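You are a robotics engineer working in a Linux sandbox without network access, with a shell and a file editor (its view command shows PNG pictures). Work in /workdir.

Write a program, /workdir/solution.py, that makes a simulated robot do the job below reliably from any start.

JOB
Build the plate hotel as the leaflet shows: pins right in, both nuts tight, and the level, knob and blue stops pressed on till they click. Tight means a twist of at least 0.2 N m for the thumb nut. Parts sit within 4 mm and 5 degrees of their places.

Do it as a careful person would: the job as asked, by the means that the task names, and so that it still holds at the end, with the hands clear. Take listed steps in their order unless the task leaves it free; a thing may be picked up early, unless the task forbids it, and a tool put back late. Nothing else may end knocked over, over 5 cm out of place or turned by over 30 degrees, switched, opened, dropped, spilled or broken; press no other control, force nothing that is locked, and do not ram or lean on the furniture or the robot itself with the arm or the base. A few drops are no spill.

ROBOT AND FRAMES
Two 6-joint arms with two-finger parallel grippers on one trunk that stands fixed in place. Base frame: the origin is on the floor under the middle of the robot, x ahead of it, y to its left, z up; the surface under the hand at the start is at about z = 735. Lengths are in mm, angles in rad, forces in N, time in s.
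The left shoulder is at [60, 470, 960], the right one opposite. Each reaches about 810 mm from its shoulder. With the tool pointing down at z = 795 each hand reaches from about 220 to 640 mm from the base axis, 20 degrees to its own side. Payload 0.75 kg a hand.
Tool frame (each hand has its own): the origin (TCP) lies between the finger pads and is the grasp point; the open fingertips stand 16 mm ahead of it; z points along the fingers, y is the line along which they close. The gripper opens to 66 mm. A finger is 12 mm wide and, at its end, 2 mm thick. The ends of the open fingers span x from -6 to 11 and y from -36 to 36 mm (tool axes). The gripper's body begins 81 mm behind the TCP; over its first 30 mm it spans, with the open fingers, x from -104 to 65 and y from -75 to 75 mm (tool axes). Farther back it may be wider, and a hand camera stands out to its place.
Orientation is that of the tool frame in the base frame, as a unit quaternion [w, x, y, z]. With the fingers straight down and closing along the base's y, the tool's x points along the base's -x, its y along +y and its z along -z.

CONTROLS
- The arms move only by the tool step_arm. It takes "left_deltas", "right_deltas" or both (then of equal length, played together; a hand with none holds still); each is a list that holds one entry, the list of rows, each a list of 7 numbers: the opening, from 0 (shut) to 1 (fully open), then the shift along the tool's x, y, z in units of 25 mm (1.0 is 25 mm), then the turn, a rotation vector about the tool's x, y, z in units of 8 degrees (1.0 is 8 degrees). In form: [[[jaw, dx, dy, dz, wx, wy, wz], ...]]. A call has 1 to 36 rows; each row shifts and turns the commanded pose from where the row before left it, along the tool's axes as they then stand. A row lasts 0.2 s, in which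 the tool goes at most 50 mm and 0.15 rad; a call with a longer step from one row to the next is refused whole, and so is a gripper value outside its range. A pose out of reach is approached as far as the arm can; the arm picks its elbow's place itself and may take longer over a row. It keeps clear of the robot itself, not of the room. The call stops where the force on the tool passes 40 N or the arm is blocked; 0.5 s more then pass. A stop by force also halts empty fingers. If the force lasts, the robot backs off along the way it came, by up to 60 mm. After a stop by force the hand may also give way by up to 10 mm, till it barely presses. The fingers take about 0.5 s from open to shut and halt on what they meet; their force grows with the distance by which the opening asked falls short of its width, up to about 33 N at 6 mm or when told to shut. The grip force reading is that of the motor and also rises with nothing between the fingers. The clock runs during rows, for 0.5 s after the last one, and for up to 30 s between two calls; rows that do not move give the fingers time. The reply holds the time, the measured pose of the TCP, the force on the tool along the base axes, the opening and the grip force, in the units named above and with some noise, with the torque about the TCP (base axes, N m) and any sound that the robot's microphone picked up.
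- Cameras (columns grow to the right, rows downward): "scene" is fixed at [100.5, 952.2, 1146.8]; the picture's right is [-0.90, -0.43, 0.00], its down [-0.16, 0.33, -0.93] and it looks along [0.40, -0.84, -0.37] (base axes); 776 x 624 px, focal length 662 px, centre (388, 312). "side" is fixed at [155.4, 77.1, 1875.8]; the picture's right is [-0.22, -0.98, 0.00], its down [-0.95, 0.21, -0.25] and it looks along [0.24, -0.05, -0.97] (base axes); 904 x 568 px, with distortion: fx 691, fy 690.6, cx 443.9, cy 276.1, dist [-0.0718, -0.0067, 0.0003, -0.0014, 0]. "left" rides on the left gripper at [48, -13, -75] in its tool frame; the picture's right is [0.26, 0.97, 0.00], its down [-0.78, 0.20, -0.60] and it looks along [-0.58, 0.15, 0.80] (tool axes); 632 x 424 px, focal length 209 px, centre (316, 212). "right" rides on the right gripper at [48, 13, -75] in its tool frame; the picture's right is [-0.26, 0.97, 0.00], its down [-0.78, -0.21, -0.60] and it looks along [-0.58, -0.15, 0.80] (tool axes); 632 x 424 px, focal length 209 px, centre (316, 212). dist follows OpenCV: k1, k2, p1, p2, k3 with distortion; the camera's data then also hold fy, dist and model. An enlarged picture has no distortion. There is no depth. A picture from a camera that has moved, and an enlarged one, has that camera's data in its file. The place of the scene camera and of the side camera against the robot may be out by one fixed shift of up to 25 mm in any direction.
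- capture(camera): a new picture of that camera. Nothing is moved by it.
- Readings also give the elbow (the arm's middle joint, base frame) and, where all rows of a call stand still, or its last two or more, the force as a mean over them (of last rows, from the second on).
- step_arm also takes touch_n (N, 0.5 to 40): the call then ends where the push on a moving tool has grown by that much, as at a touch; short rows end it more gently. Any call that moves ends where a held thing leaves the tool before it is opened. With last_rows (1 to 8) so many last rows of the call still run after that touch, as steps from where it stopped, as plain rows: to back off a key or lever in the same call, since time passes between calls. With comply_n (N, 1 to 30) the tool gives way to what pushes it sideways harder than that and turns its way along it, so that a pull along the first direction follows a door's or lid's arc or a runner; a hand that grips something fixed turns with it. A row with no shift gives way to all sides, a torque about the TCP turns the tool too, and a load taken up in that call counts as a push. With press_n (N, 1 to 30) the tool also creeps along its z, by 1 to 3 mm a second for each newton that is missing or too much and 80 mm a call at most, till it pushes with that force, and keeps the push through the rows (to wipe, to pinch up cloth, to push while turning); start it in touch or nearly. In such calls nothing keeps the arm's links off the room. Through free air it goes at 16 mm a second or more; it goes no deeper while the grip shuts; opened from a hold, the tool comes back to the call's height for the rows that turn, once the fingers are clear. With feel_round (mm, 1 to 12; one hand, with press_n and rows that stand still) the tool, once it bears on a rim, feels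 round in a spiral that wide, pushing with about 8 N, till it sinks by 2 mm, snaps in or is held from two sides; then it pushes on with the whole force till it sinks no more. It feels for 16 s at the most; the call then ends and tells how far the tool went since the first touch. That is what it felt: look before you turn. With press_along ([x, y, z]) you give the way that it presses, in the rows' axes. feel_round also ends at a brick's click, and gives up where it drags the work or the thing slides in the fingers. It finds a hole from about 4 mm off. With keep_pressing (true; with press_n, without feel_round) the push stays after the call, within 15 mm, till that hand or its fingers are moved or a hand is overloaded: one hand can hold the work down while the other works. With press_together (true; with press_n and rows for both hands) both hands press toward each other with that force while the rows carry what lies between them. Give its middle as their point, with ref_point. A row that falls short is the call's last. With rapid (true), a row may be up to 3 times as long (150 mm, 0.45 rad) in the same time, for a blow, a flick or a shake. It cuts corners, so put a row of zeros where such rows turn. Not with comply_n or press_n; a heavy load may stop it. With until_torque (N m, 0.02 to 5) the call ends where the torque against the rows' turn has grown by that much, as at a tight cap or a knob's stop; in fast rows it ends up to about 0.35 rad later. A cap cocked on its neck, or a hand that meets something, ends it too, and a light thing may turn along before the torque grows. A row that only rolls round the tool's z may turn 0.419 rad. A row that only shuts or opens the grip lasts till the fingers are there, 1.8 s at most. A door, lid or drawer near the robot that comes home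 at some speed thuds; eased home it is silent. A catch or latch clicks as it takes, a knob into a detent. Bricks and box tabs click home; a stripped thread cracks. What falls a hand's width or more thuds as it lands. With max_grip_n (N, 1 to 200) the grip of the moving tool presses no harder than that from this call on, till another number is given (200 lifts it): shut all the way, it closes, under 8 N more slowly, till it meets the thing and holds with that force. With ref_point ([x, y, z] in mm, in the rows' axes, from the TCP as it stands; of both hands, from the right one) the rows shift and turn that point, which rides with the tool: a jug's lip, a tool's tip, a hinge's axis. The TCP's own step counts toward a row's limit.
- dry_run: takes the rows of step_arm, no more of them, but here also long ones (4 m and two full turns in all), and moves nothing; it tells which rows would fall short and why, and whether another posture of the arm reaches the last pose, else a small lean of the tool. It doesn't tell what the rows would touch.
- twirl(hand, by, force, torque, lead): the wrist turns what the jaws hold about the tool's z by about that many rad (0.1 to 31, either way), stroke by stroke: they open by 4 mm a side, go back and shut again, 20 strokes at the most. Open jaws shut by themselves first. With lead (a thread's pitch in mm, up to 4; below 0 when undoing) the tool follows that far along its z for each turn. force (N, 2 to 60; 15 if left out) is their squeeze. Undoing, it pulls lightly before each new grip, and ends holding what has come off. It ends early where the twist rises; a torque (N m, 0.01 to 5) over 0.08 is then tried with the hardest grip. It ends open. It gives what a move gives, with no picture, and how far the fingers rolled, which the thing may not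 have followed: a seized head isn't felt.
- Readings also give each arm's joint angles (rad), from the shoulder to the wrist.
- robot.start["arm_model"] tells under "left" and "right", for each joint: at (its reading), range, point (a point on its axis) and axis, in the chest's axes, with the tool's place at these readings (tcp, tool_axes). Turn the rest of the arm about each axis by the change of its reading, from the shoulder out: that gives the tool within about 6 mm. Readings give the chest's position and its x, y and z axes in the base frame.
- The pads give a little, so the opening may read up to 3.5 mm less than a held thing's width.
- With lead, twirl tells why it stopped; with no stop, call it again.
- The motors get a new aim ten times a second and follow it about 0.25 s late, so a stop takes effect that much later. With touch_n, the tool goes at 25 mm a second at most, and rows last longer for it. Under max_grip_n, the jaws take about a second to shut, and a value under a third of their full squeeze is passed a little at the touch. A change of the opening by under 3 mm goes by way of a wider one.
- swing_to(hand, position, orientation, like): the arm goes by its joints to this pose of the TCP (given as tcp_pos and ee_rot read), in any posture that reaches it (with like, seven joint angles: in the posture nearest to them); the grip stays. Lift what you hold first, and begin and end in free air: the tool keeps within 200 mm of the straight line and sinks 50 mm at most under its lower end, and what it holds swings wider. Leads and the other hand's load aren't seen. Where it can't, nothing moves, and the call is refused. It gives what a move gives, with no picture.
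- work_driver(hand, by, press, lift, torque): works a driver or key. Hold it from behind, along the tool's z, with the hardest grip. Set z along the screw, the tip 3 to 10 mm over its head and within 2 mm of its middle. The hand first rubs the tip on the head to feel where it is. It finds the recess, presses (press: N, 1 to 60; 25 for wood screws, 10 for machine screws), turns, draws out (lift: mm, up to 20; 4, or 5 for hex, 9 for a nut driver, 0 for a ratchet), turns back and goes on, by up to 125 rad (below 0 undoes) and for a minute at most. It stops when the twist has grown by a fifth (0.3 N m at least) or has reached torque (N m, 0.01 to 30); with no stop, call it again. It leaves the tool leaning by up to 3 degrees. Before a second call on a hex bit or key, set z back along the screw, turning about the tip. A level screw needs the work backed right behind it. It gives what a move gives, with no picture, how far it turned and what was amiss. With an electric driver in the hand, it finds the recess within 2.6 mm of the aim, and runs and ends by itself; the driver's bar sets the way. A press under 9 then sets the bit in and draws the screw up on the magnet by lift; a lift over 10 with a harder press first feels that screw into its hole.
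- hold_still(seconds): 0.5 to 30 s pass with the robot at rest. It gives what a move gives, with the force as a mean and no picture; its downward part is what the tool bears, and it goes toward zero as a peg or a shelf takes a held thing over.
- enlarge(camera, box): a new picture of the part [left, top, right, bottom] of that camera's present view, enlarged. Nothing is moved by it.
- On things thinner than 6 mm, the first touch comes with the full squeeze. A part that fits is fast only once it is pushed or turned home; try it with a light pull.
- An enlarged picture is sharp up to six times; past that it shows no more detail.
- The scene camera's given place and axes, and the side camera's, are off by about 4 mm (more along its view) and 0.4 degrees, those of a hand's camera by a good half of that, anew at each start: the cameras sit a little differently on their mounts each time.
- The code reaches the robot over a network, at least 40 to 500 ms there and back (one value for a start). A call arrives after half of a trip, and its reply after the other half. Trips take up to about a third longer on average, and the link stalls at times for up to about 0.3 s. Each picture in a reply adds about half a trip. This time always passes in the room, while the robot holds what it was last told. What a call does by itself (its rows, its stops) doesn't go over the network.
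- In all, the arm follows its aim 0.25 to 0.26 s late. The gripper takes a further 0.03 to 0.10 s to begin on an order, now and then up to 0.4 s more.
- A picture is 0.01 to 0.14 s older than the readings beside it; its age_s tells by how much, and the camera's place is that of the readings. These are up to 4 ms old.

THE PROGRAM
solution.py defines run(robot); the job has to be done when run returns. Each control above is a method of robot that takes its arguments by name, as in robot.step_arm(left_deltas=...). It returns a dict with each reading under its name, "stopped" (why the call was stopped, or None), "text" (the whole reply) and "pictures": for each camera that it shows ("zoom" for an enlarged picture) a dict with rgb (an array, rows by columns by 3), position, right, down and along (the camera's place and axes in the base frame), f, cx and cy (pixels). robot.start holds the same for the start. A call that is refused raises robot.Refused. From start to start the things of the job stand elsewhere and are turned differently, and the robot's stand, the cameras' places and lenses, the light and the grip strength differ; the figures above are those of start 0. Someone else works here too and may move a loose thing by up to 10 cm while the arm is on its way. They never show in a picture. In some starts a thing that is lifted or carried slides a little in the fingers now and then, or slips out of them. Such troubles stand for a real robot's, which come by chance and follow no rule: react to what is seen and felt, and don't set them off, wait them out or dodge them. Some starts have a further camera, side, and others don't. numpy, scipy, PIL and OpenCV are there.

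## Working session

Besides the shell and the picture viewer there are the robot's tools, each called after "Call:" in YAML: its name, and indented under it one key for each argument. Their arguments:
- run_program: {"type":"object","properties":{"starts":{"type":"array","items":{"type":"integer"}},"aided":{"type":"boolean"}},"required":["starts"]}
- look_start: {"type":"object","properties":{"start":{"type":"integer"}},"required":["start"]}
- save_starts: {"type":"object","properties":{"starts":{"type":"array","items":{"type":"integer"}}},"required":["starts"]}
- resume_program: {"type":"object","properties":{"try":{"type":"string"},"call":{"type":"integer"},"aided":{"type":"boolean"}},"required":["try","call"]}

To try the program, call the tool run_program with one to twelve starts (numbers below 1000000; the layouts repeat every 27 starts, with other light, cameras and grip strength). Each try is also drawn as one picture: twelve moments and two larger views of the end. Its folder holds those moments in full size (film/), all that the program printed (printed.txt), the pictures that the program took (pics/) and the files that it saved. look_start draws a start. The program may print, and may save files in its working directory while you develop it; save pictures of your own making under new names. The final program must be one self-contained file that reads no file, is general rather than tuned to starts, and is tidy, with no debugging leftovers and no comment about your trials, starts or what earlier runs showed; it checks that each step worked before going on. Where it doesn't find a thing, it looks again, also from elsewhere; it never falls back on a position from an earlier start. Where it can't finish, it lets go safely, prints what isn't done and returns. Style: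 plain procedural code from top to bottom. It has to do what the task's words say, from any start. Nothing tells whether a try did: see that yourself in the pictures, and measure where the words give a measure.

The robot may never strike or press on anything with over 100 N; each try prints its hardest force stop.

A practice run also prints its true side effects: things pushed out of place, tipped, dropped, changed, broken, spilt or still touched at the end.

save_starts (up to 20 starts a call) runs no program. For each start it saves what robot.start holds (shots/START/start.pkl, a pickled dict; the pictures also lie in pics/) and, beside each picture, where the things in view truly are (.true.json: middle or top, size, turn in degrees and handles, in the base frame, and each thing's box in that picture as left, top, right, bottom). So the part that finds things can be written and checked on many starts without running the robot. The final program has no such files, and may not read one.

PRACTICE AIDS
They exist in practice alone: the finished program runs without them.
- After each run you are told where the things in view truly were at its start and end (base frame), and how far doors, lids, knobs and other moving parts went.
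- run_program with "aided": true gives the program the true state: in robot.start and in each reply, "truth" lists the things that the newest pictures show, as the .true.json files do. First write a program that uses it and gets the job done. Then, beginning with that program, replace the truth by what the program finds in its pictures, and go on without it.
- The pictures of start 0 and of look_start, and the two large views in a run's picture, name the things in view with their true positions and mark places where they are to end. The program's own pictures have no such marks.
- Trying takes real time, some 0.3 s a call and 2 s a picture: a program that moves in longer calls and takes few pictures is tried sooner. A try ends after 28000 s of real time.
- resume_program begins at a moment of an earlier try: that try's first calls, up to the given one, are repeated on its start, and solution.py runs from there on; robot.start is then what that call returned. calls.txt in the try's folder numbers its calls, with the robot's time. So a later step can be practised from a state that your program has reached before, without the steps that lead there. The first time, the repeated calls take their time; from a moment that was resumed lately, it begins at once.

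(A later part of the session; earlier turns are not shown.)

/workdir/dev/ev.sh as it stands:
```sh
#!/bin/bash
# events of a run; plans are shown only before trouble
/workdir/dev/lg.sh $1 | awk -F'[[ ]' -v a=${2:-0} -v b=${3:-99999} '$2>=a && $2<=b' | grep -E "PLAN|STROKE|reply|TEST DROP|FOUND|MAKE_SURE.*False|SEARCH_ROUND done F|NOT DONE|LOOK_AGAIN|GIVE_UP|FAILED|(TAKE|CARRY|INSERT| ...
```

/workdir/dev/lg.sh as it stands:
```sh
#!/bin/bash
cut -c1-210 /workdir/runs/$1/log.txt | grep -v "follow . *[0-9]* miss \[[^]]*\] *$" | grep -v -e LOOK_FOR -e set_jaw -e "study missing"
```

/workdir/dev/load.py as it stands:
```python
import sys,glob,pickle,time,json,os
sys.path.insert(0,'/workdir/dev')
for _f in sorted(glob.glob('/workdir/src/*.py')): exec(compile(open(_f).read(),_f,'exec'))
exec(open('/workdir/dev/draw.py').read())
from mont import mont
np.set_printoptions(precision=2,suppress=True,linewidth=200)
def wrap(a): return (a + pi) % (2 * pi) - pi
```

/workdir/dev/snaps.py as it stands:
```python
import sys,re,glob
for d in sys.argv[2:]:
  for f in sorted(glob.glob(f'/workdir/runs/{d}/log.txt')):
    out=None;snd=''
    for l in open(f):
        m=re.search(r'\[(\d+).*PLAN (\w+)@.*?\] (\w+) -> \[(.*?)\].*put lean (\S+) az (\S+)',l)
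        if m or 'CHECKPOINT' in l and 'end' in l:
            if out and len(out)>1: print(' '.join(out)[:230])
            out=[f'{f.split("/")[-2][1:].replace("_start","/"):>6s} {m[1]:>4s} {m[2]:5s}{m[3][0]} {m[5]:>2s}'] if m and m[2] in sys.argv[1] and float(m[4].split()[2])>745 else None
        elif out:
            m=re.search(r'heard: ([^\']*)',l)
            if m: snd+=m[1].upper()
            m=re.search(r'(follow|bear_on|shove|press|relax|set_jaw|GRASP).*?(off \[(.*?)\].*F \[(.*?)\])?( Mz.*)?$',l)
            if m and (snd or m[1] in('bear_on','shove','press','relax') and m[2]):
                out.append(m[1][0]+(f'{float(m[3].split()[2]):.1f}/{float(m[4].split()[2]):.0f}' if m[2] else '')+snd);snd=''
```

```bash
cd /workdir; python dev/snaps.py level '036_*' | head -30; for s in 54 55 56 69 74; do echo == $s; bash dev/ev.sh 036_start$s | cut -c1-150 | head -24; done
```

```text
 36/54 1179 levell 37 s1.6/2 s0.4/2SNAP p0.5/-1
 36/55  983 levell 37 s0.2/5SNAP p0.3/4
 36/56 1188 levell 37 s0.6/3SNAP p0.7/4
 36/69 1166 levell 37 s4.3/2 r4.4/-1 s0.9/1SNAP p1.1/6
 36/74 1396 levell 37 s3.7/5 r3.3/-1 s5.3/7 r5.3/2 s2.6/0 s0.9/4SNAP p0.9/5
== 54
  ok 32:ASID 53:ASID 76:ASID 100:ASID 121:ASID
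143 PLAN ASIDE nut@[583 -148] right -> [638 -211 735] t 0.3
     180 reply ['stopped in row 16 (right hand): the held thing left the tool']
     192 reply ['left hand out of reach, approached as far as the arm can: row 3 (row 3: the arm would meet']
     192 glide FAILED
  ok 251:upri 282:upri 315:pin@ 336:pin@ 368:pin@ 389:pin@
421 PLAN bar@[542 224] left -> [511 -34 934] t 3.3
     503 PUSH_HOME False
  ok 540:nut@ 570:left 680:nut@ 711:righ 800:knob
864 PLAN nest@[363 -386] right -> [421 -94 799] t 0.7
     871 LOOK_AGAIN None
     871 TAKE False
871 PLAN nest@[346 299] left -> [418 24 798] t 0.7
     898 PUSH_HOME False
916 PLAN nest@[360 -395] right -> [422 -96 799] t 0.8
     943 PUSH_HOME False
     955 PUSH_HOME False
  ok 976:stop 1004:stop 1032:nest 1061:nest 1092:stop 1120:stop 1150:post 1179:leve
1208 PLAN target@[670 -266] right -> [375 -177 792] t 0.3
     1241 CHECKPOINT 1241 end
  ok
== 55
  ok 32:ASID 55:ASID 78:upri 107:upri 139:pin@ 164:pin@ 207:pin@ 229:pin@ 259:bar@ 279:bar@ 310:nut@ 353:left 439:nut@
482 STROKE right 20 37.5
     593 glide FAILED
  ok 594:knob 656:nest 687:nest 717:stop 749:stop 779:nest 802:nest 833:nest 856:nest 889:stop 918:stop 950:post 983:leve
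1012 PLAN target@[584 -399] right -> [352 -125 793] t 0.1
     1046 CHECKPOINT 1046 end
  ok
== 56
  ok 32:ASID 55:upri 87:upri 123:pin@ 142:pin@ 172:pin@ 196:pin@ 228:bar@
252 PLAN bar@[463 -347] right -> [482 -85 934] t 1.8
     278 PUSH_HOME False
  ok 295:nut@ 327:righ 413:nut@ 435:nut@ 466:righ 570:knob
635 PLAN nest@[306 377] left -> [392 -23 799] t 0.8
     661 PUSH_HOME False
     674 PUSH_HOME False
  ok 694:nest
716 PLAN nest@[450 -396] right -> [389 -144 798] t 0.7
     764 INSERT False
     775 GIVE_UP None
775 PLAN nest@[522 -416] right -> [389 -143 798] t 1.6
     803 PUSH_HOME False
     805 INSERT False
     817 GIVE_UP None
  ok 817:nest
840 PLAN nest@[335 -349] right -> [389 -143 799] t 1.0
     885 PUSH_HOME False
  ok 904:stop 931:stop 963:nest
984 PLAN nest@[584 -350] right -> [388 -144 867] t 0.6
     1012 PUSH_HOME False
  ok 1031:nest
1053 PLAN nest@[337 233] left -> [391 -24 868] t 0.8
     1081 PUSH_HOME False
== 69
  ok 32:ASID 53:ASID 77:ASID 99:ASID
120 PLAN ASIDE stop@[550 92] left -> [637 157 735] t 0.3
     180 reply ['stopped in row 22 (left hand): the force on the tool passed its limit at 40 N (the reading']
  ok 278:upri 310:upri 343:pin@ 363:pin@ 396:pin@ 419:pin@
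448 PLAN bar@[609 -436] right -> [517 -31 934] t 3.4
     475 PUSH_HOME False
  ok 505:nut@ 535:righ 618:nut@ 660:left 776:knob 837:nest 865:nest 905:stop 935:stop
966 PLAN nest@[338 443] left -> [427 31 868] t 0.8
     991 PUSH_HOME False
  ok 1010:nest 1053:stop 1080:stop 1110:post 1134:post 1166:leve
1205 PLAN target@[500 -497] right -> [380 -165 793] t 0.1
     1237 CHECKPOINT 1237 end
  ok
== 74
  ok 32:ASID 55:ASID 75:ASID 98:ASID 120:ASID
144 PLAN ASIDE pin@[278 -179] right -> [488 -290 743] t 0.0
     232 reply ['stopped in row 12 (left hand): the held thing left the tool']
     345 reply ['stopped in row 8 (left hand): the held thing left the tool']
     361 FOUND foot [447 -38 762] up [-0 0 1] yaw -112
     361 LOOK_AGAIN None
     375 reply ['stopped in row 7 (left hand): the held thing left the tool']
     391 FOUND foot [447 -37 762] up [-0 0 1] yaw -107
     391 LOOK_AGAIN None
     404 reply ['stopped in row 7 (left hand): the held thing left the tool']
  ok 434:upri 478:upri 502:upri 531:pin@ 554:pin@ 586:pin@ 610:pin@
643 PLAN bar@[375 -530] right -> [519 -36 935] t 3.3
     669 PUSH_HOME False
  ok 688:nut@ 741:left 857:nut@ 907:righ 990:knob 1052:nest 1085:nest 1117:stop 1146:stop
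1176 PLAN nest@[343 240] left -> [431 30 869] t 1.0
     1200 PUSH_HOME False
     1212 PUSH_HOME False
     1214 INSERT False
     1226 GIVE_UP None
  ok 1226:nest 1258:nest 1292:stop 1332:stop 1364:post 1396:leve
1449 PLAN target@[644 -504] right -> [377 -165 792] t 0.1
     1483 CHECKPOINT 1483 end
  ok
```

```bash
cd /workdir; cat dev/harness.py | head -220; cat dev/mk.sh dev/ev.sh dev/sh.sh dev/ck.py
```

```text
# ================= development harness
import pickle as _pk, time as _time, os as _os, re as _re, sys as _sys
np.set_printoptions(precision=2,suppress=True,linewidth=250)
class _Bot:
    def __init__(s,r,n=0): s.r=r;s.n=n;s.start=r.start;s.Refused=r.Refused;s.t=0;s.last=None
    def __getattr__(s,k):
        f=getattr(s.r,k)
        def g(**kw):
            if k=='step_arm': _maybe_drop(kw)
            o=f(**kw);s.truth=o.get('truth') or vars(s).get('truth');s.n+=1;s.t=o.get('clock',s.t)
            if k not in('capture','enlarge'):
                s.last=o
                extra=[l for l in o['text'].split('\n') if l.strip() and not _re.match(r'(clock|left_|right_|chest|stops so far|(left|right) joints allow)',l)]
                if o.get('stopped') or extra: LOG('   reply',[e.replace('; the commanded pose is now the measured one','')[:90] for e in extra] or o.get('stopped'))
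            return o
        return g
_drop={};_rs=np.random.RandomState(int(_time.time()*1e3)%2**31)
def _maybe_drop(kw):
    """Opens the fingers for a moment at a random row of a carry, to practise what follows a drop."""
    fr=_sys._getframe(2);names=[]
    while fr: names.append(fr.f_code.co_name);fr=fr.f_back
    if not _drop.get('armed') or not ('carry' in names or ('take' in names and 'grasp' not in names and _rs.rand()<0.12)): return
    for arm in room.arms:
        rows=kw.get(arm.name+'_deltas',[[]])[0]
        if len(rows)>4 and load_of(arm):
            k=_rs.randint(2,len(rows)-1) if 'carry' in names else len(rows)-2
            for r in rows[k:k+2]: r[0]=min(1,(arm.width+7)/OPEN)
            del rows[k+3:]
            rows+=[[0.,0,0,0,0,0,0]]*min(3,36-len(rows));_drop.clear();_drop['done']=arm;LOG('TEST DROP',load_of(arm)[0].kind,'row',k,'in',[n for n in names if n in('carry','take')])
_tr0=take_reply
def take_reply(reply):
    if _drop.pop('done',None): reply['stopped']='test drop'
    return _tr0(reply)
def SHOT(tag,arm,pictures,**more):
    import copy
    shapes=[(t,t.shape) for t in room.things+room.missing]
    for t,_ in shapes: t.shape='T' if t.shape is TARGET_IN_HOLDER else None
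    _os.makedirs('dumps',exist_ok=True)
    _pk.dump(dict(room={k:v for k,v in vars(room).items() if k!='robot'},arm=arm.name,truth=vars(room.robot).get('truth'),pictures=[(cv2.imencode('.png',p.rgb)[1],p.f,p.centre) for p in pictures],**more),open(f'dumps/{room.robot.n:04d}_{tag}.pkl','wb'))
    for t,s in shapes: t.shape=s
_logf=None;_depth=[0];_ims=[]
def LOG(*a):
    global _logf
    if _logf is None: _logf=open('log.txt','a')
    print(f'[{room.robot.n} {room.robot.t:.0f}]',' '*_depth[0],*a,file=_logf,flush=True)
def CK(tag=''):
    d={k:v for k,v in vars(room).items() if k!='robot'}
    _pk.dump(d,open(f'ck_{room.robot.n}.pkl','wb'));LOG('CHECKPOINT',room.robot.n,tag)
def _wrap(name,pre=None,post=None):
    f=globals().get(name)
    if f is None: return
    def g(*a,**k):
        c=pre(*a,**k) if pre else None
        _depth[0]+=1
        try: r=f(*a,**k)
        finally: _depth[0]-=1
        if post: post(r,c,*a,**k)
        return r
    globals()[name]=g
def _draw(arm,p,things):
    im=(255*(p.rgb/255.)**0.75).astype(np.uint8).copy();c=place(arm.camera)
    for t in things:
        T=inv(c)@place(t);S=edges_in_view([p],[(t.shape,np.eye(4))],T,blockers_for(arm,t,c),7)
        if len(S):
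            w=edge_equations([p],S,T,1)[2]
            for u,ww in zip(project(p,apply(T,S[:,:3])),w): cv2.circle(im,(int(u[0]*8),int(u[1]*8)),7,(0,255,0) if ww>0.4 else (255,0,0),-1,cv2.LINE_AA,3)
    return im
_seen={}
def _post_fu(r,c,arm,pictures,thing,*a,**k):
    Z=inv(c)@relative(thing,arm.camera)[0];m=middle_of(thing.shape)
    f=_lastfits[-3:]
    LOG('see',thing.kind,r,'moved',(place(thing)[:3,:3]@(apply(Z,m)-m)).round(1),round(np.degrees(norm(turn_vector(Z))),1),'n',f[0].count,' '.join(f'{x.match:.2f}/{x.score:.0f}/{x.surprise:.0f}' for x in f));_lastfits.clear()
    n=room.robot.n
    if _seen.get('n')!=n: _seen.update(n=n,things=[])
    _seen['things'].append(thing)
    if thing.kind in DUMP:
        _os.makedirs('obs',exist_ok=True);p=pictures[-1]
        _pk.dump((cv2.imencode('.png',p.rgb)[1],p.f,p.centre,relative(thing,arm.camera)[0],[(next((k for k in KINDS if KINDS[k].shape is s),-1 if s is FINGERS[-1] else 1 if s is FINGERS[1] else None),T,m) for s,T,m in blockers_for(arm,thing,place(arm.camera))],r),open(f'obs/{thing.kind}_{n:04d}.pkl','wb'))
    if OVERLAYS:
        _os.makedirs('ov',exist_ok=True)
        cv2.imwrite(f'ov/{n:04d}.jpg',np.hstack([_draw(arm,p,_seen['things']) for p in pictures])[...,::-1],[1,88])
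_lastfits=[]
def _showplan(plan):
    f=lambda o:f"lean {np.degrees(lean_of(o.poses[0])):.0f} az {np.degrees(np.arctan2(o.poses[0][1,2],o.poses[0][0,2])):.0f} cam {'low' if o.poses[0][2,0]<0 else 'top'} c {o.cost:.1f}+{o.total-o.cost:.1f}"
    return f"{plan.part.kind}@{centre_of(plan.part)[:2].round()} {plan.arm.name} -> {seat_pose(plan.seat)[:3,3].round()} | pick {f(plan.pick)} | put {f(plan.put)} | total {plan.total:.1f}"
_cur={}
def _off():
    p=_cur.get('plan')
    return (f'off {offset_of(p).round(1)} rot {np.degrees(turn_vector(inv(seat_pose(p.seat)@p.put.symmetry)@place(p.part)@p.pick.symmetry)).round(1)} w {p.arm.width:.1f} F {np.array(room.robot.last[p.arm.name+"_force"]).round()} Mz {room.robot.last[p.arm.name+"_moment"][2]}' if p and p.part.parent is p.arm.tool and norm(offset_of(p))<100 else '')
def _post_follow(r,c,arm,path):
    a,b=true_pose(arm,path[-1]),place(arm.tool)
    LOG('follow',arm.name[0],'' if r else 'STOPPED',len(path),'miss',(b[:3,3]-a[:3,3]).round(1),_off())
    _pk.dump((arm.name,c,path,arm.q,arm.strain,room.robot.last[arm.name+'_force'],room.robot.last[arm.name+'_moment'],room.robot.t,[t.kind for t in load_of(arm)]),open('moves.pkl','ab'))
def instrument():
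    _wrap('fit_thing',None,lambda r,c,*a,**k:_lastfits.append(r))
    _wrap('follow_up',lambda arm,p,t,*a,**k:relative(t,arm.camera)[0],_post_fu)
    _wrap('plan_next',lambda *a:(CK(a[0][0].kind),_time.process_time())[1],lambda r,c,*a:(LOG('PLAN',r and _showplan(r),f'{_time.process_time()-c:.1f}s'),_cur.update(plan=r)))
    _wrap('move_part',lambda p:(p.seat.parent is None and 'put_aside' in [_sys._getframe(k).f_code.co_name for k in(2,3)] and (CK('aside'),LOG('PLAN ASIDE',_showplan(p))),_cur.update(plan=p)))
    _wrap('haul',lambda f,h:(CK('haul'),LOG('HAUL from',place(f)[:2,3].round(),np.degrees(yaw_of(place(f))).round(),[(x.point[:2].round(),len(x.path)-2,np.degrees(lean_of(x.grip)).round()) for x in h])),lambda r,c,f,h:LOG('HAULED to',place(f)[:2,3].round(),np.degrees(yaw_of(place(f))).round()))
    _wrap('play',None,lambda r,c,m,**k:len(m)>1 and LOG('play',r,[(np.array(room.robot.last[a.name+'_force']).round(),(place(a.tool)[:3,3]-true_pose(a,a.goal)[:3,3]).round(),a.width) for a,_ in m]))
    _wrap('plan_stroke',lambda n:CK('screw'),lambda r,c,n:LOG('STROKE',r.arm.name,len(r.turns),np.degrees(lean_of(r.grip))))
    _wrap('press_in_again',lambda p:(CK('again'),_cur.update(plan=getattr(p,'plan',None))))
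    _wrap('follow',lambda arm,p:(arm.q,arm.aim-arm.q),_post_follow)
    for n in ('bear_on','shove','press','relax','set_jaw'): _wrap(n,None,lambda r,c,arm,*a,n=n,**k:_sys._getframe(2).f_code.co_name in('follow','relax') or LOG(n,r,f'w {arm.width:.1f}',_off()))
    for n in ('take','grasp','carry','insert','push_home','look_for','look_again','survey','screw_down','height_of_nut','give_up','press_in_again','is_done','release'): _wrap(n,None,lambda r,c,*a,n=n,**k:LOG(n.upper(),r))
    for n in ('travel','glide'): _wrap(n,None,lambda r,c,*a,n=n,**k:r or LOG(n,'FAILED'))
    _wrap('make_sure',None,lambda r,c,arm,t:t.fallen and LOG('MAKE_SURE',t.kind,r))
    _wrap('search_round',lambda arm,t,p:LOG('SEARCH_ROUND',t.kind,np.round(p)),lambda r,c,arm,t,p:LOG('SEARCH_ROUND done',t in room.things))
    _wrap('find_in_view',lambda arm,p,t,near=WHOLE_TABLE:t.fallen and SHOT('find_'+t.kind,arm,p,near=near),
          lambda r,c,arm,p,t,*a:(t.fallen or (r and a and a[0]!=WHOLE_TABLE)) and LOG('FOUND' if r else 'not found',t.kind,*([centre_of(t).round(),'up',(place(t)@inv(KINDS[t.kind].rest))[2,:3].round(1),'yaw',round(np.degrees(yaw_of(place(t))))] if r else [])))
    _wrap('study',None,lambda r,c,*a:LOG('study missing',[t.kind for t in room.missing]))
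_s0=steps;UPTO=99
def steps():
    for k,s in enumerate(_s0()):
        if k>=UPTO: return
        yield s
_run0=run
def run(robot):
    import traceback
    instrument();bot=_Bot(robot)
    try:
        if RESUME:
            vars(room).update(_pk.load(open(RESUME,'rb')));bot.n=int(_re.findall(r'ck_(\d+)',RESUME)[0]);room.robot=bot
            for a in room.arms:
                if not hasattr(a,'goal'):
                    sg,bd=sag_and_band(a.q);a.strain=np.clip((a.lead-np.array([0, -15.5, -7, 0, 0, 0]) / 1e3)/a.band,-1,1);a.goal=a.q;a.aim=a.q+sg+bd*a.strain
            for t in room.things+room.missing:
                t.shape=TARGET_IN_HOLDER if t.kind=='target' and len(t.shape.corners)>1 else KINDS[t.kind].shape
            q0=[a.q for a in room.arms];take_reply(robot.start)
            for a,q in zip(room.arms,q0):
                if np.abs(a.q-q).max()>0.012: LOG('RESUME DIFFERS',a.name,a.q-q);stand_easy(a)
            EXPERIMENT()
        else:
            room.robot=bot;_run0(bot)
    except SystemExit: pass
    except Exception: print(traceback.format_exc()[-900:])
    CK('end');print('calls',bot.n,'t',round(bot.t),'built',sum(t.built for t in room.things))
EXPERIMENT=lambda:build()
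DUMP=();RESUME=None;OVERLAYS=True
#!/bin/bash
# usage: dev/mk.sh [checkpoint.pkl] [extra python text]
cd /workdir
echo "RESUME=$( [ -n "$1" ] && echo "'/workdir/runs/$1'" || echo None )" > /tmp/cfg.py
echo "$2" >> /tmp/cfg.py
python dev/build.py dev/harness.py /tmp/cfg.py
#!/bin/bash
# events of a run; plans are shown only before trouble
/workdir/dev/lg.sh $1 | awk -F'[[ ]' -v a=${2:-0} -v b=${3:-99999} '$2>=a && $2<=b' | grep -E "PLAN|STROKE|reply|TEST DROP|FOUND|MAKE_SURE.*False|SEARCH_ROUND done F|NOT DONE|LOOK_AGAIN|GIVE_UP|FAILED|(TAKE|CARRY|INSERT|PUSH_HOME) False|end$" | grep -v -E "heard: (a )?snap'\]|twist|torque" | sed -E 's/ \| pick.*total/ t/; s/ +/ /g; s/\[ /[/g; s/\.( |\])/\1/g; s/ [0-9.]+s$//; s/^\[([0-9]+) [0-9]+\]/\1/' | cut -c1-110 | awk '/PLAN|STROKE/{if(p!="")n=n" "k; p=$0; k=$1":"substr($3,1,4); next} {if(n!="")print "  ok"n; n=""; if(p!="")print p; p=""; print "     "$0} END{print "  ok"n; if(p!="")print p}'
#!/bin/bash
/workdir/dev/lg.sh $1 | awk -F'[[ ]' -v a=$2 -v b=$3 '$2>=a && $2<=b' | sed -E 's/ +/ /g; s/\[ /[/g; s/^\[([0-9]+) [0-9]+\]/\1/; s/ Mz .*//; s/follow [lr] [0-9]+ miss \[[^]]*\]/f/; s/ moved / /; s/\.( |\])/\1/g' | cut -c1-140 | grep -v -E "^[0-9]+ (f *|IS_DONE.*|CHECKPOINT.*|RELEASE.*)$"
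exec(open('/workdir/dev/load.py').read())
def load_ck(f):
    vars(room).update(pickle.load(open('/workdir/runs/'+f,'rb')))
    for t in room.things+room.missing: t.shape=TARGET_IN_HOLDER if t.kind=='target' and len(t.shape.corners)>1 else KINDS[t.kind].shape
def show(plan):
    f=lambda o:f"lean {np.degrees(lean_of(o.poses[0])):.0f} az {np.degrees(np.arctan2(o.poses[0][1,2],o.poses[0][0,2])):.0f} cam {'low' if o.poses[0][2,0]<0 else 'top'} c {o.cost:.1f}+{o.total-o.cost:.1f}"
    return f"{plan.part.kind} w{plan.width} {plan.arm.name} | pick {f(plan.pick)} | "+(f"put {f(plan.put)} | " if hasattr(plan,'put') else '')+f"total {plan.total:.1f}"
```

```bash
cd /workdir; grep -E "HAUL|FAILED|reply" runs/036_start65/log.txt | cut -c1-190 | head -32; echo; grep -E "HAUL|FAILED|reply|play" runs/036_start74/log.txt | cut -c1-200 | head -40
```

```text
[120 238]  HAUL from [599. -74.] 1.0 [(array([-60.,  76.]), 12, np.float64(38.0)), (array([-135.,  -60.]), 12, np.float64(30.0))]
[136 268]       reply ['stopped in row 4 (right hand): the held thing left the tool']
[144 277]  HAULED to [589. -65.] 2.0
[144 277]  HAUL from [589. -65.] 2.0 [(array([-60.,  76.]), 12, np.float64(38.0)), (array([-135.,  -60.]), 12, np.float64(30.0))]
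[160 294]       reply ['stopped in row 5 (right hand): the held thing left the tool']
[168 303]  HAULED to [578. -58.] 3.0
[168 303]  HAUL from [578. -58.] 3.0 [(array([-60.,  76.]), 12, np.float64(30.0)), (array([-135.,  -60.]), 11, np.float64(30.0))]
[184 320]       reply ['stopped in row 4 (right hand): the held thing left the tool']
[192 328]  HAULED to [572. -54.] 3.0
[192 328]  HAUL from [572. -54.] 3.0 [(array([-60.,  76.]), 12, np.float64(22.0)), (array([-135.,  -60.]), 10, np.float64(30.0))]
[207 346]       reply ['stopped in row 3 (right hand): the held thing left the tool']
[215 354]  HAULED to [568. -50.] 3.0
[215 354]  HAUL from [568. -50.] 3.0 [(array([-60.,  76.]), 12, np.float64(22.0)), (array([-135.,  -60.]), 10, np.float64(30.0))]
[230 370]       reply ['stopped in row 4 (right hand): the held thing left the tool']
[238 379]  HAULED to [559. -44.] 4.0
[238 379]  HAUL from [559. -44.] 4.0 [(array([-60.,  76.]), 12, np.float64(15.0)), (array([-135.,  -60.]), 12, np.float64(22.0))]
[254 403]       reply ['stopped in row 5 (right hand): the held thing left the tool']
[262 412]  HAULED to [544. -37.] 4.0
[262 412]  HAUL from [544. -37.] 4.0 [(array([-60.,  76.]), 12, np.float64(8.0)), (array([-135.,  -60.]), 12, np.float64(15.0))]
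[277 428]       reply ['stopped in row 6 (right hand): the held thing left the tool']
[285 437]  HAULED to [525. -29.] 5.0
[285 437]  HAUL from [525. -29.] 5.0 [(array([60., 76.]), 12, np.float64(38.0)), (array([-135.,  -60.]), 12, np.float64(0.0))]
[301 460]       reply ['stopped in row 7 (right hand): the held thing left the tool']
[308 469]  HAULED to [505. -18.] 9.0
[330 499]  HAUL from [505. -18.] 9.0 [(array([60., 76.]), 12, np.float64(30.0)), (array([-135.,  -60.]), 12, np.float64(0.0))]
[345 521]       reply ['stopped in row 4 (right hand): the held thing left the tool']
[353 530]  HAULED to [498. -11.] 11.0
[353 530]  HAUL from [498. -11.] 11.0 [(array([60., 76.]), 12, np.float64(30.0)), (array([-135.,  -60.]), 12, np.float64(0.0))]
[366 554]       reply ['stopped in row 5 (right hand): the held thing left the tool']
[373 564]  HAULED to [485.  -1.] 15.0
[373 564]  HAUL from [485.  -1.] 15.0 [(array([60., 76.]), 12, np.float64(30.0)), (array([-135.,  -60.]), 12, np.float64(0.0))]
[386 585]       reply ['stopped in row 4 (right hand): the held thing left the tool']

[166 324]  HAUL from [522. -18.] 92.0 [(array([138., -60.]), 12, np.float64(15.0)), (array([-60.,  76.]), 12, np.float64(0.0))]
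[184 360]   play True [(array([ 4.,  6., -2.]), array([18., 12.,  1.]), 39.4), (array([-14.,  -6.,   6.]), array([-22.,  15.,  -2.]), 31.7)]
[191 369]  HAULED to [436. -19.] 121.0
[191 369]  HAUL from [436. -19.] 121.0 [(array([138., -60.]), 12, np.float64(0.0)), (array([-60.,  76.]), 12, np.float64(8.0))]
[208 396]   play True [(array([2., 8., 1.]), array([17., 16., -3.]), 33.1), (array([-10., -12.,   2.]), array([  9., -22.,  -8.]), 30.2)]
[216 406]  HAULED to [449. -40.] -177.0
[216 406]  HAUL from [449. -40.] -177.0 [(array([138., -60.]), 10, np.float64(23.0)), (array([-60.,  76.]), 10, np.float64(23.0))]
[232 430]       reply ['stopped in row 12 (left hand): the held thing left the tool']
[232 430]   play False [(array([-2., -6.,  1.]), array([0., 0., 0.]), 0.0), (array([8., 7., 2.]), array([0., 0., 0.]), 31.5)]
[240 440]  HAULED to [452. -33.] -165.0
[240 440]  HAUL from [452. -33.] -165.0 [(array([138., -60.]), 8, np.float64(23.0)), (array([-60.,  76.]), 8, np.float64(23.0))]
[256 464]   play True [(array([-5., 19.,  7.]), array([15.,  9., -0.]), 38.0), (array([-11., -16.,   1.]), array([ 27., -34.,  -6.]), 31.0)]
[264 473]  HAULED to [462. -44.] -133.0
[264 473]  HAUL from [462. -44.] -133.0 [(array([138., -60.]), 4, np.float64(30.0)), (array([-60.,  76.]), 6, np.float64(30.0))]
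[279 494]   play True [(array([-4., 15.,  6.]), array([1., 2., 1.]), 39.0), (array([ -8., -12.,  -0.]), array([ 24., -31.,  -3.]), 30.0)]
[287 503]  HAULED to [456. -50.] -126.0
[287 503]  HAUL from [456. -50.] -126.0 [(array([138., -60.]), 4, np.float64(38.0)), (array([-60.,  76.]), 5, np.float64(30.0))]
[300 521]   play True [(array([ 0.,  8., -0.]), array([1., 0., 1.]), 38.4), (array([ -8., -12.,   0.]), array([ 20., -25.,  -2.]), 29.1)]
[308 531]  HAULED to [455. -46.] -121.0
[308 531]  HAUL from [455. -46.] -121.0 [(array([138., -60.]), 2, np.float64(30.0)), (array([-60.,  76.]), 2, np.float64(23.0))]
[322 554]   play True [(array([-4., 17.,  6.]), array([2., 3., 0.]), 37.3), (array([-13., -16.,   4.]), array([ 15., -19.,  -0.]), 29.2)]
[330 563]  HAULED to [452. -40.] -121.0
[330 563]  HAUL from [452. -40.] -121.0 [(array([-135.,  -60.]), 6, np.float64(0.0)), (array([138., -60.]), 6, np.float64(0.0))]
[345 590]       reply ['stopped in row 8 (left hand): the held thing left the tool']
[345 590]   play False [(array([-5.,  4.,  2.]), array([0., 0., 0.]), 0.1), (array([ 1.,  1., -0.]), array([0., 0., 0.]), 31.9)]
[361 606]  HAULED to [447. -38.] -112.0
[361 606]  HAUL from [447. -38.] -112.0 [(array([-135.,  -60.]), 4, np.float64(0.0)), (array([138., -60.]), 4, np.float64(0.0))]
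[375 626]       reply ['stopped in row 7 (left hand): the held thing left the tool']
[375 626]   play False [(array([-3.,  5.,  2.]), array([0., 0., 0.]), 0.1), (array([4., 4., 2.]), array([0., 0., 0.]), 32.4)]
[391 643]  HAULED to [447. -37.] -107.0
[391 643]  HAUL from [447. -37.] -107.0 [(array([-135.,  -60.]), 3, np.float64(0.0)), (array([138., -60.]), 3, np.float64(0.0))]
[404 662]       reply ['stopped in row 7 (left hand): the held thing left the tool']
[404 662]   play False [(array([-3.,  4.,  1.]), array([0., 0., 0.]), 0.2), (array([5., 4., 1.]), array([0., 0., 0.]), 33.1)]
[412 671]  HAULED to [448. -35.] -101.0
[412 671]  HAUL from [448. -35.] -101.0 [(array([-135.,  -60.]), 2, np.float64(0.0)), (array([138., -60.]), 2, np.float64(0.0))]
[426 689]   play True [(array([13., -6., -5.]), array([19.,  9.,  1.]), 32.9), (array([-15.,  -3.,   8.]), array([-21.,  12.,  -2.]), 33.0)]
[434 698]  HAULED to [445. -30.] -93.0
[847 1394]        reply ['stopped in row 11 (left hand): the torque grew by the amount asked']
[854 1406]        reply ['stopped in row 7 (left hand): the torque grew by the amount asked']
[981 1686]        reply ['stopped in row 8 (right hand): the torque grew by the amount asked']
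```

```bash
cd /workdir; cat src/c_parts.py src/h_look.py
```

```text
# ---------------------------------------------------------------- the kit and the robot's body

TABLE = 735.0
BOTH = (-1, 1)
PAD = np.array([2.8, 0, 11.0])


def peg(centre, r, lo, hi, axis="z"):
    return lathe(axis, centre, [(r, lo), (r, hi - 1.8), (r - 1, hi)])


def foot_solids():
    solids = [box(-165, 165, -100, 100, 0, 14, 4), lathe("z", (-135.3, -59.8), [(16.7, 14), (16.7, 20)]),
              hole("z", (-135.3, -59.8), 13.4, 20, 1)]
    end_wall = (31.3, 14), (31.3, 54), (27.2, 54), (25.5, 51), (25.5, 14)
    long_wall = (14, 14), (14, 54), (9.3, 54), (7.6, 51), (7.6, 14)
    for x, s in itertools.product((-60, 60), BOTH):
        solids += [prism("y", [(x + s * a, z) for a, z in end_wall], 61.8, 89.8),
                   prism("x", [(75.8 + s * a, z) for a, z in long_wall], x - 25.5, x + 25.5),
                   hole("y", (x, 34), 3.5, 75.8 + s * 14, s)]
    for s in BOTH:
        solids.append(box(138 + s * 18, 138 + s * 15.4, -74.8, -44.8, 14, 30))
        solids += [box(138 + s * 15.4, 138 + s * 2.9, -59.8 + t * 15, -59.8 + t * 12.4, 14, 30) for t in BOTH]
    return solids


def upright_solids():
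    solids = [box(-25, 25, -6.9, 6.9, 0, 75.7), box(-9, 9, -6.9, 6.9, 115.8, 146.2),
              box(-9, 9, -6.9, 6.9, 172.3, 185.2), peg((0, 0), 2.9, 185.2, 208)]
    for s in BOTH:
        solids += [box(s * 9, s * 25, -6.9, 6.9, 75.7, 185.2), hole("y", (0, 20), 3.4, s * 6.9, s)]
    for top in (71.7, 142):
        solids.append(box(-19.7, 19.7, -16.4, -13.6, top - 20.3, top))
        solids += [box(s * 16.7, s * 19.7, -13.6, -6.9, top - 20.3, top) for s in BOTH]
    return solids


def nest_solids():
    solids = [box(-15, 15, -85.5, 85.5, 21.8, 29.8), box(-24, 24, -85.5, -81.7, 0, 21.8),
              box(-15, 15, 80.3, 85.5, 0, 21.8), peg((0, -74.6), 2.9, 29.8, 40)]
    for s, (outer, inner) in itertools.product(BOTH, ((-63.2, -44), (73.6, 54.4))):
        solids += [box(s * 15, s * 47, outer, inner, 24.7, 29.4), box(s * 44.6, s * 47, outer, inner, 29.4, 37.1),
                   box(s * 28, s * 44.6, outer, outer - 2.4 * np.sign(outer), 29.4, 37.1)]
    return solids


def bar_solids():
    return [box(-85, 85, -13, 13, 0, 10), peg((0, 0), 4, 10, 22)] + [hole("z", (x, 0), 4, 10, 1) for x in (-60, 60)]


def pin_solids():
    a = np.arange(6) * pi / 3
    return [prism("y", np.c_[cos(a), sin(a)] * 9.2, -30, 0, 1.5), peg((0, 0), 2.9, 0, 29, "y")]


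def post_solids():
    wall = (6.4, 43.7), (6.4, 58), (4.1, 58), (2.5, 56.4), (2.5, 43.7)
    return ([box(-15, 15, -12, 12, 0, 40, 1.5), box(-26.6, 26.6, -6.4, 6.4, 40, 43.7, 1.5)]
            + [prism("x", [(s * a, z) for a, z in wall], -26.6, 26.6, 1.5) for s in BOTH]
            + [box(s * 25.2, s * 26.6, -2.5, 2.5, 43.7, 58, 1.5) for s in BOTH])


def finger_shape(s):
    """One finger, in the tool frame, with the gripper shut. Only its tip and its long edges show well in pictures."""
    def section(z, back, front, outer):
        return [(x, s * y, z) for x in (back, front) for y in (0.095 * (16 - z), outer)]
    knee = section(-39.5, -21.2, 19.2, 25.5)
    base = section(-47, -25, 26.5, 27) + section(-53, -26, 26, 27) + section(-59, -21.5, 21.4, 27)
    shape = make_shape([hull(section(15.7, -1.7, 7.8, 2.0) + knee, 1.0), hull(knee + base, 3.0),
                        box(-18.9, 18.9, s * 7.7, s * 26.1, -78, -59, 1.0)])
    shape.samples = shape.samples[(shape.samples[:, 2] > -30) | (np.abs(shape.samples[:, 5]) > 0.5)]
    return shape


def hand_solids():
    bracket = (-116, -106), (-104, -84), (-60, -100), (-36, -108), (-36, -130), (-72, -132)
    return [box(-31, 31, -76, 76, -95, -74), box(-36, 25, -25, 25, -135, -95), box(30, 68, -27, 27, -90, -64),
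            prism("y", bracket, -26, 26), lathe("z", (0, 0), [(40, -235), (40, -130)])]


def laid_down(shape, R):
    """The pose in which the shape, turned by R, touches the table."""
    return pose(R, -np.r_[R[:2] @ middle_of(shape), (shape.samples[:, :3] @ R[2]).min()])


def make_kind(solids, rest=np.eye(4), symmetry=1, axis=EZ, tilts=(-60, 60), falls=(), **grips):
    """rest is the pose on the table, and falls are the turns by which the part may lie otherwise.

    A grip is (point, closing line, width). The fine ones fit the part; the rough ones move it
    on the table, and the spare ones do so when it has fallen.
    tilts bound the tool's lean at the seat, positive with the camera on top.
    """
    shape = make_shape(solids)
    return Record(shape=shape, rest=rest, falls=[laid_down(shape, R) for R in falls], grips=grips, tilts=radians(tilts),
                  turns=[pose(turn(axis * 2 * pi * k / symmetry)) for k in range(symmetry)])


def round_kind(solids, height, width, tilts=(-55, 55), length=18, side=90):
    return make_kind(solids, symmetry=24, tilts=tilts, falls=[rot_y(-radians(side)), rot_y(pi)],
                     fine=[((0, 0, height), EY, width)],
                     spare=[((0, 0, length - 7.5), EY, width), ((0, 0, length / 2), EZ, length)])


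HOLDER = [box(-30, 30, -14.2, 14.2, -6, -0.6, 1.5), box(-26.8, 26.8, -6.3, 6.3, -0.6, 11.5, 1.5)]
TARGET_IN_HOLDER = make_shape(HOLDER + [box(-23, 23, -2, 2, 11.5, 60, 1.5)])
FINGERS = {s: finger_shape(s) for s in BOTH}
HAND = make_shape(hand_solids())
LIMB = make_shape([lathe("z", (0, 0), [(44, -30), (44, 310)])])
KINDS = {
    "foot": make_kind(foot_solids(), fine=[((x, 75.8, 42), EY, 28) for x in (-60, 60)]
                      + [((138, -59.8, 23), EY, 30), ((138, -59.8, 23), EX, 36)]
                      + [((-135.3, -59.8, 20.5), rot_z(k * pi / 4) @ EX, 33.4) for k in range(4)]),
    "upright": make_kind(upright_solids(), pose(rot_x(-pi / 2), (0, -92.6, 6.9)),
                         fine=[((0, -2, 100), EX, 50)], tilts=(45, 100)),
    "pin": make_kind(pin_solids(), shift(0, 15, 8), 6, EY, (0, 50),
                     fine=[((0, -18, 1), EX, 18.4)], spare=[((0, -0.5, 0), EY, 59), ((0, 15, 0), EX, 5.8)]),
    "bar": make_kind(bar_solids(), symmetry=2,
                     fine=[((x, 0, 8), EY, 26) for x in (-22, 22)], rough=[((0, 0, 17.5), EX, 8)]),
    "nut": round_kind([lathe("z", (0, 0), [(7.8, 0), (7.8, 6.8)]), lathe("z", (0, 0), [(13, 6.8), (13, 17), (12, 18)]),
                       hole("z", (0, 0), 3.1, 18, 1), hole("z", (0, 0), 3.1, 0, -1)], 13, 26, (-48, 0)),
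    "knob": round_kind([lathe("z", (0, 0), [(10.9, 0), (10.9, 12.8)]), hole("z", (0, 0), 4.2, 0, -1),
                        lathe("z", (0, 0), [(10.9, 12.8)] + rounded(16, 17.1, 29, 0, 3.5))], 22, 32, (-55, 0), 29, 82),
    "nest": make_kind(nest_solids(), fine=[((0, y, 26), EX, 30) for y in (30, 10)], tilts=(19, 42),
                      rough=[((s * 33, y, 27), EY, 19.2) for s in BOTH for y in (-53.6, 64)]),
    "stop": round_kind([lathe("z", (0, 0), rounded(9, 0, 18, 1, 1.7)), hole("z", (0, 0), 3.3, 0, -1)], 11.5, 18),
    "post": make_kind(post_solids(), symmetry=2,
                      fine=[((0, 0, 34), EY, 24), ((0, 0, 49), EY, 12.8)],
                      rough=[((0, 0, 50), EX, 53.2)], spare=[((0, 0, 22), EX, 30), ((0, 0, 26), EY, 24)],
                      falls=[rot_y(radians(-73)), rot_x(pi / 2), rot_y(pi)]),
    "level": round_kind([lathe("z", (0, 0), rounded(13, 0, 18, 1.8, 1))]
                        + [hole("z", (0, 0), r, 18, 1) for r in (2.7, 11.1)], 16, 26),
    "holder": make_kind(HOLDER),
    "target": make_kind([box(-23, 23, -2, 2, 0, 60, 1.5), print_on(box(-17, 17, -2, 2, 21.2, 55.2, 1.5))],
                        shift(0, 0, 6), 2, falls=[rot_x(pi / 2)], fine=[((0, 0, 46), EY, 4)], spare=[((0, 0, 40), EX, 46)]),
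    "leaflet": make_kind([box(-209, 209, 0, 3, 0, 304, 5)], pose(rot_x(radians(-29.5)), (0, 0, 2))),
    "unseen": make_kind([box(170, 900, -800, 800, TABLE, TABLE + 90, 1e3),
                         prism("y", [(620, TABLE), (750, TABLE + 320), (950, TABLE + 320), (950, TABLE)], -800, 800, 1e3)]),
    "stand": make_kind([box(-300, 170, -690, 690, TABLE - 60, TABLE + 100, 1e3)]
                       + [lathe("z", (60, s * 470), [(95, TABLE + 100), (95, TABLE + 260)]) for s in BOTH]),
}
# ---------------------------------------------------------------- looking

def shoot(arm, part=None):
    """A picture from the hand's camera, or an enlarged part of it."""
    if part is None:
        raw = listen(room.robot.capture(camera=arm.name))["pictures"][arm.name]
    else:
        raw = listen(room.robot.enlarge(camera=arm.name, box=[int(v) for v in part]))["pictures"]["zoom"]
    picture = make_picture(raw)
    miss = twist_of(inv(tool_pose(arm, arm.q)) @ picture.pose @ inv(arm.mount))
    J = jacobian(arm, arm.q) * np.array([1, 1, 1, 600, 600, 600])[:, None]
    set_joints(arm, arm.q + J.T @ np.linalg.solve(J @ J.T + 100 * np.eye(6), miss * [1, 1, 1, 600, 600, 600]))
    return picture


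def frame_round(arm, points, margin):
    """The part of the camera's view that holds these points and a margin in mm."""
    X = apply(inv(place(arm.camera)), points)
    X = X[in_picture(arm.lens, X, -60)]
    if not len(X):
        return None
    uv, slack = project(arm.lens, X), margin * arm.lens.f / X[:, 2:]
    lo, hi = np.maximum((uv - slack).min(0), 0), np.minimum((uv + slack).max(0), arm.lens.size)
    half = arm.lens.size * np.clip(((hi - lo) / arm.lens.size).max(), 0.2, 1) / 2
    middle = np.clip((lo + hi) / 2, half, arm.lens.size - half)
    return None if half[0] > 0.42 * arm.lens.size[0] else [*(middle - half), *(middle + half)]


def blockers_for(arm, thing, camera):
    """What may hide the thing from the arm's camera, as seen from there."""
    other, back = other_arm(arm), inv(camera)
    tool = camera @ inv(arm.camera.local)
    carried = tool @ inv(place(arm.tool))
    found = [(shape, back @ T, 0.8) for shape, T in finger_bodies(tool, arm.width)]
    found += [(shape, back @ T, 8) for shape, T in arm_bodies(other, other.q, other.width)]
    return found + [(t.shape, back @ (carried if rides_on(t, arm.tool) else np.eye(4)) @ place(t), 0.3)
                    for t in room.things if t is not thing and t.kind != "unseen"]


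def fit_from_coarse(pictures, shape, start, Z, S, blockers, slack):
    """Fits in ever sharper pictures, as wide at first as the prior (Z, S) asks for, up to slack mm."""
    fit, bodies = Record(pose=start, cov=S, match=0.0, count=0, score=0.0, proof=0.0), [(shape, np.eye(4))]
    sharpest = max(p.f for p in pictures)
    for usable in [p for p in pictures if p.f < 0.4 * sharpest], pictures:
        edges = edges_in_view(usable, bodies, fit.pose, (), 12)
        if len(edges):
            picture = max(usable, key=lambda p: p.f)
            J = edge_geometry(picture, edges, fit.pose)[2]
            doubt = 1.5 * np.sqrt(np.percentile(((J @ fit.cov) * J).sum(1), 80))
            first = np.clip(min(doubt, slack * np.median(norm(J[:, :3], axis=1))), 2.5, 14)
            fit = fit_pose(usable, bodies, fit.pose, S, blockers, np.geomspace(first, 1, 4 if first < 5 else 6), Z)
    return fit


def fit_noise(shape, Z, f):
    """What one fit can be off by, however many edges agree: most along the line of sight."""
    size, middle = norm(shape.hi - shape.lo), middle_of(shape)
    sight = Z[:3, :3].T @ apply(Z, middle)
    blur = 0.08 + 0.25 * norm(sight) / f
    noise = np.diag([blur ** 2] * 3 + [(2 * blur / size) ** 2] * 3)
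    noise[:3, :3] += np.outer(sight, sight) * (1.5 * blur / size) ** 2
    return adjoint(shift(middle)) @ noise @ adjoint(shift(middle)).T


def fit_thing(arm, pictures, thing, slack=10, thorough=False):
    """Fits the thing to the pictures, near where it is believed to be."""
    shape, blockers = thing.shape, blockers_for(arm, thing, place(arm.camera))
    Z, H = relative(thing, arm.camera)
    S = H @ room.cov @ H.T + fit_noise(shape, Z, max(p.f for p in pictures))
    fit = fit_from_coarse(pictures, shape, Z, Z, S, blockers, slack)
    for _ in range(2 * thorough):
        start = slide_to_fit(pictures[0], shape, fit.pose, blockers, S) if fit.match < 0.92 else fit.pose
        if np.abs(apply(start, [shape.lo, shape.hi]) - apply(fit.pose, [shape.lo, shape.hi])).max() < 1:
            break
        fit = max(fit, fit_from_coarse(pictures, shape, start, Z, S, blockers, 1.2), key=lambda fit: fit.score)
    fit.H, fit.S, fit.change = H, S, twist_of(inv(Z) @ fit.pose)
    fit.surprise = fit.change @ inv(S) @ fit.change
    return fit


def observe(arm, pictures, thing, least=0.55):
    """Whether the thing is where it is believed to be; if so, that is taken in. None if out of sight."""
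    fit = fit_thing(arm, pictures, thing)
    if fit.count < 12:
        return None
    if fit.match < least or fit.surprise > 40:
        return False
    correct(fit.H, fit.S, fit.change, fit.cov)
    return True


def calibrate_camera(arm, picture):
    """Finds how the camera sits on the hand, from the fingers in its picture."""
    Z, H = relative(arm.tool, arm.camera)
    S = H @ room.cov @ H.T + np.diag(np.square([0.15, 0.15, 0.2, 0.001, 0.001, 0.001]))
    fingers, widths = finger_bodies(np.eye(4), arm.width), (10, 8, 6, 4, 3, 2, 1.4, 1.4)
    fit = max((fit_pose([picture], fingers, shift(step) @ Z, S, (), widths, Z)
               for step in itertools.product((-3, 3), repeat=3)), key=lambda fit: fit.score)
    if fit.match > 0.5:
        correct(H, S, twist_of(inv(Z) @ fit.pose), fit.cov)
    arm.lens = Record(f=picture.f, centre=picture.centre, size=picture.size)


def views_of(arm, point, distance, leans, across):
    """Joint angles that put the point into the clear half of the picture, the handiest first."""
    hold = inv(arm.camera.local @ pose(rot_x(0.45)) @ shift(0, 0, distance))
    found = []
    for lean, heading, roll in itertools.product(radians(leans), range(12), range(12)):
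        ray = pose(rot_z(heading * pi / 6) @ rot_y(pi - lean) @ rot_z(roll * pi / 6), point)
        q = joints_for(arm, ray @ hold) if lean > 0 or heading == 0 else None
        if q is not None:
            askew = 0 if across is None else 1 - ray[:3, 0] @ across
            found.append((awkwardness(q) + 2 * lean + 0.15 * np.abs(q - arm.q).sum() + 6 * askew, q))
    return [q for _, q in sorted(found, key=lambda item: item[0])]


def shows_from(arm, q, thing):
    """Whether little hides the thing from the camera at these joint angles."""
    camera = true_pose(arm, q) @ arm.camera.local
    points = apply(inv(camera) @ place(thing), (skin_of(thing.shape) + middle_of(thing.shape)) / 2)
    return unhidden(points, blockers_for(arm, thing, camera)).mean() > 0.85


def go_and_view(arm, point, distance, leans=(0, 15, 30, 45), across=None, thing=None):
    """Brings the camera to where it sees the point, and the thing if one is given.

    The picture's right is along across, if that is given. Empty fingers open, to hide less.
    """
    obstacles, arm.jaw = gather(surroundings(arm)), arm.jaw if load_of(arm) else OPEN
    for q in views_of(arm, point, distance, leans, across):
        if (clearance(arm, q, max(arm.jaw, arm.width), obstacles, 30) >= 30
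                and (thing is None or shows_from(arm, q, thing)) and travel(arm, q)):
            return True
    return False


def look_over(arm, points, margin):
    """The camera's whole view and, if the points fill little of it, an enlargement of them."""
    part = frame_round(arm, points, margin)
    return [shoot(arm)] + ([] if part is None else [shoot(arm, part)])


def shoot_clear_half(arm):
    width, height = arm.lens.size
    return [shoot(arm, (left * width, 0, (left + 0.55) * width, 0.55 * height)) for left in (0, 0.45)]
```

```bash
cd /workdir; grep -E "HAUL|FAILED" runs/036_start65/log.txt | cut -c1-190 | sed -n 22,50p; ls runs/036_start65/ck_* | tail -40 | tr '\n' ' '
```

```text
[394 594]  HAULED to [473.   7.] 18.0
[394 594]  HAUL from [473.   7.] 18.0 [(array([60., 76.]), 12, np.float64(22.0)), (array([-135.,  -60.]), 12, np.float64(0.0))]
[415 628]  HAULED to [455.   9.] 19.0
[415 628]  HAUL from [455.   9.] 19.0 [(array([60., 76.]), 12, np.float64(30.0)), (array([-135.,  -60.]), 12, np.float64(0.0))]
[439 661]  HAULED to [452.   3.] 20.0
[439 661]  HAUL from [452.   3.] 20.0 [(array([-60.,  76.]), 11, np.float64(45.0)), (array([138., -60.]), 12, np.float64(53.0))]
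[439 661]   travel FAILED
[439 661]   travel FAILED
[441 661]  HAULED to [452.   3.] 20.0
[441 661]  HAUL from [452.   3.] 20.0 [(array([-60.,  76.]), 11, np.float64(45.0)), (array([138., -60.]), 12, np.float64(53.0))]
[441 661]   travel FAILED
[441 661]   travel FAILED
[443 661]  HAULED to [452.   3.] 20.0
[443 661]  HAUL from [452.   3.] 20.0 [(array([-60.,  76.]), 11, np.float64(45.0)), (array([138., -60.]), 12, np.float64(53.0))]
[443 661]   travel FAILED
[443 661]   travel FAILED
[445 661]  HAULED to [451.   3.] 20.0
[445 661]  HAUL from [451.   3.] 20.0 [(array([-60.,  76.]), 11, np.float64(45.0)), (array([138., -60.]), 12, np.float64(53.0))]
[445 661]   travel FAILED
[445 661]   travel FAILED
[447 661]  HAULED to [452.   3.] 20.0
[447 661]  HAUL from [452.   3.] 20.0 [(array([-60.,  76.]), 11, np.float64(45.0)), (array([138., -60.]), 12, np.float64(53.0))]
[447 661]   travel FAILED
[447 661]   travel FAILED
[449 661]  HAULED to [452.   3.] 20.0
[449 661]  HAUL from [452.   3.] 20.0 [(array([-60.,  76.]), 11, np.float64(45.0)), (array([138., -60.]), 12, np.float64(53.0))]
[449 661]   travel FAILED
[449 661]   travel FAILED
[451 661]  HAULED to [452.   3.] 20.0
runs/036_start65/ck_262.pkl runs/036_start65/ck_285.pkl runs/036_start65/ck_308.pkl runs/036_start65/ck_32.pkl runs/036_start65/ck_330.pkl runs/036_start65/ck_353.pkl runs/036_start65/ck_373.pkl runs/036_start65/ck_394.pkl runs/036_start65/ck_415.pkl runs/036_start65/ck_439.pkl runs/036_start65/ck_441.pkl runs/036_start65/ck_443.pkl runs/036_start65/ck_445.pkl runs/036_start65/ck_447.pkl runs/036_start65/ck_449.pkl runs/036_start65/ck_451.pkl runs/036_start65/ck_453.pkl runs/036_start65/ck_455.pkl runs/036_start65/ck_457.pkl runs/036_start65/ck_459.pkl runs/036_start65/ck_461.pkl runs/036_start65/ck_463.pkl runs/036_start65/ck_465.pkl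 runs/036_start65/ck_467.pkl runs/036_start65/ck_469.pkl runs/036_start65/ck_471.pkl runs/036_start65/ck_473.pkl runs/036_start65/ck_475.pkl runs/036_start65/ck_477.pkl runs/036_start65/ck_479.pkl runs/036_start65/ck_481.pkl runs/036_start65/ck_483.pkl runs/036_start65/ck_485.pkl runs/036_start65/ck_487.pkl runs/036_start65/ck_489.pkl runs/036_start65/ck_491.pkl runs/036_start65/ck_495.pkl runs/036_start65/ck_54.pkl runs/036_start65/ck_77.pkl runs/036_start65/ck_99.pkl 
```

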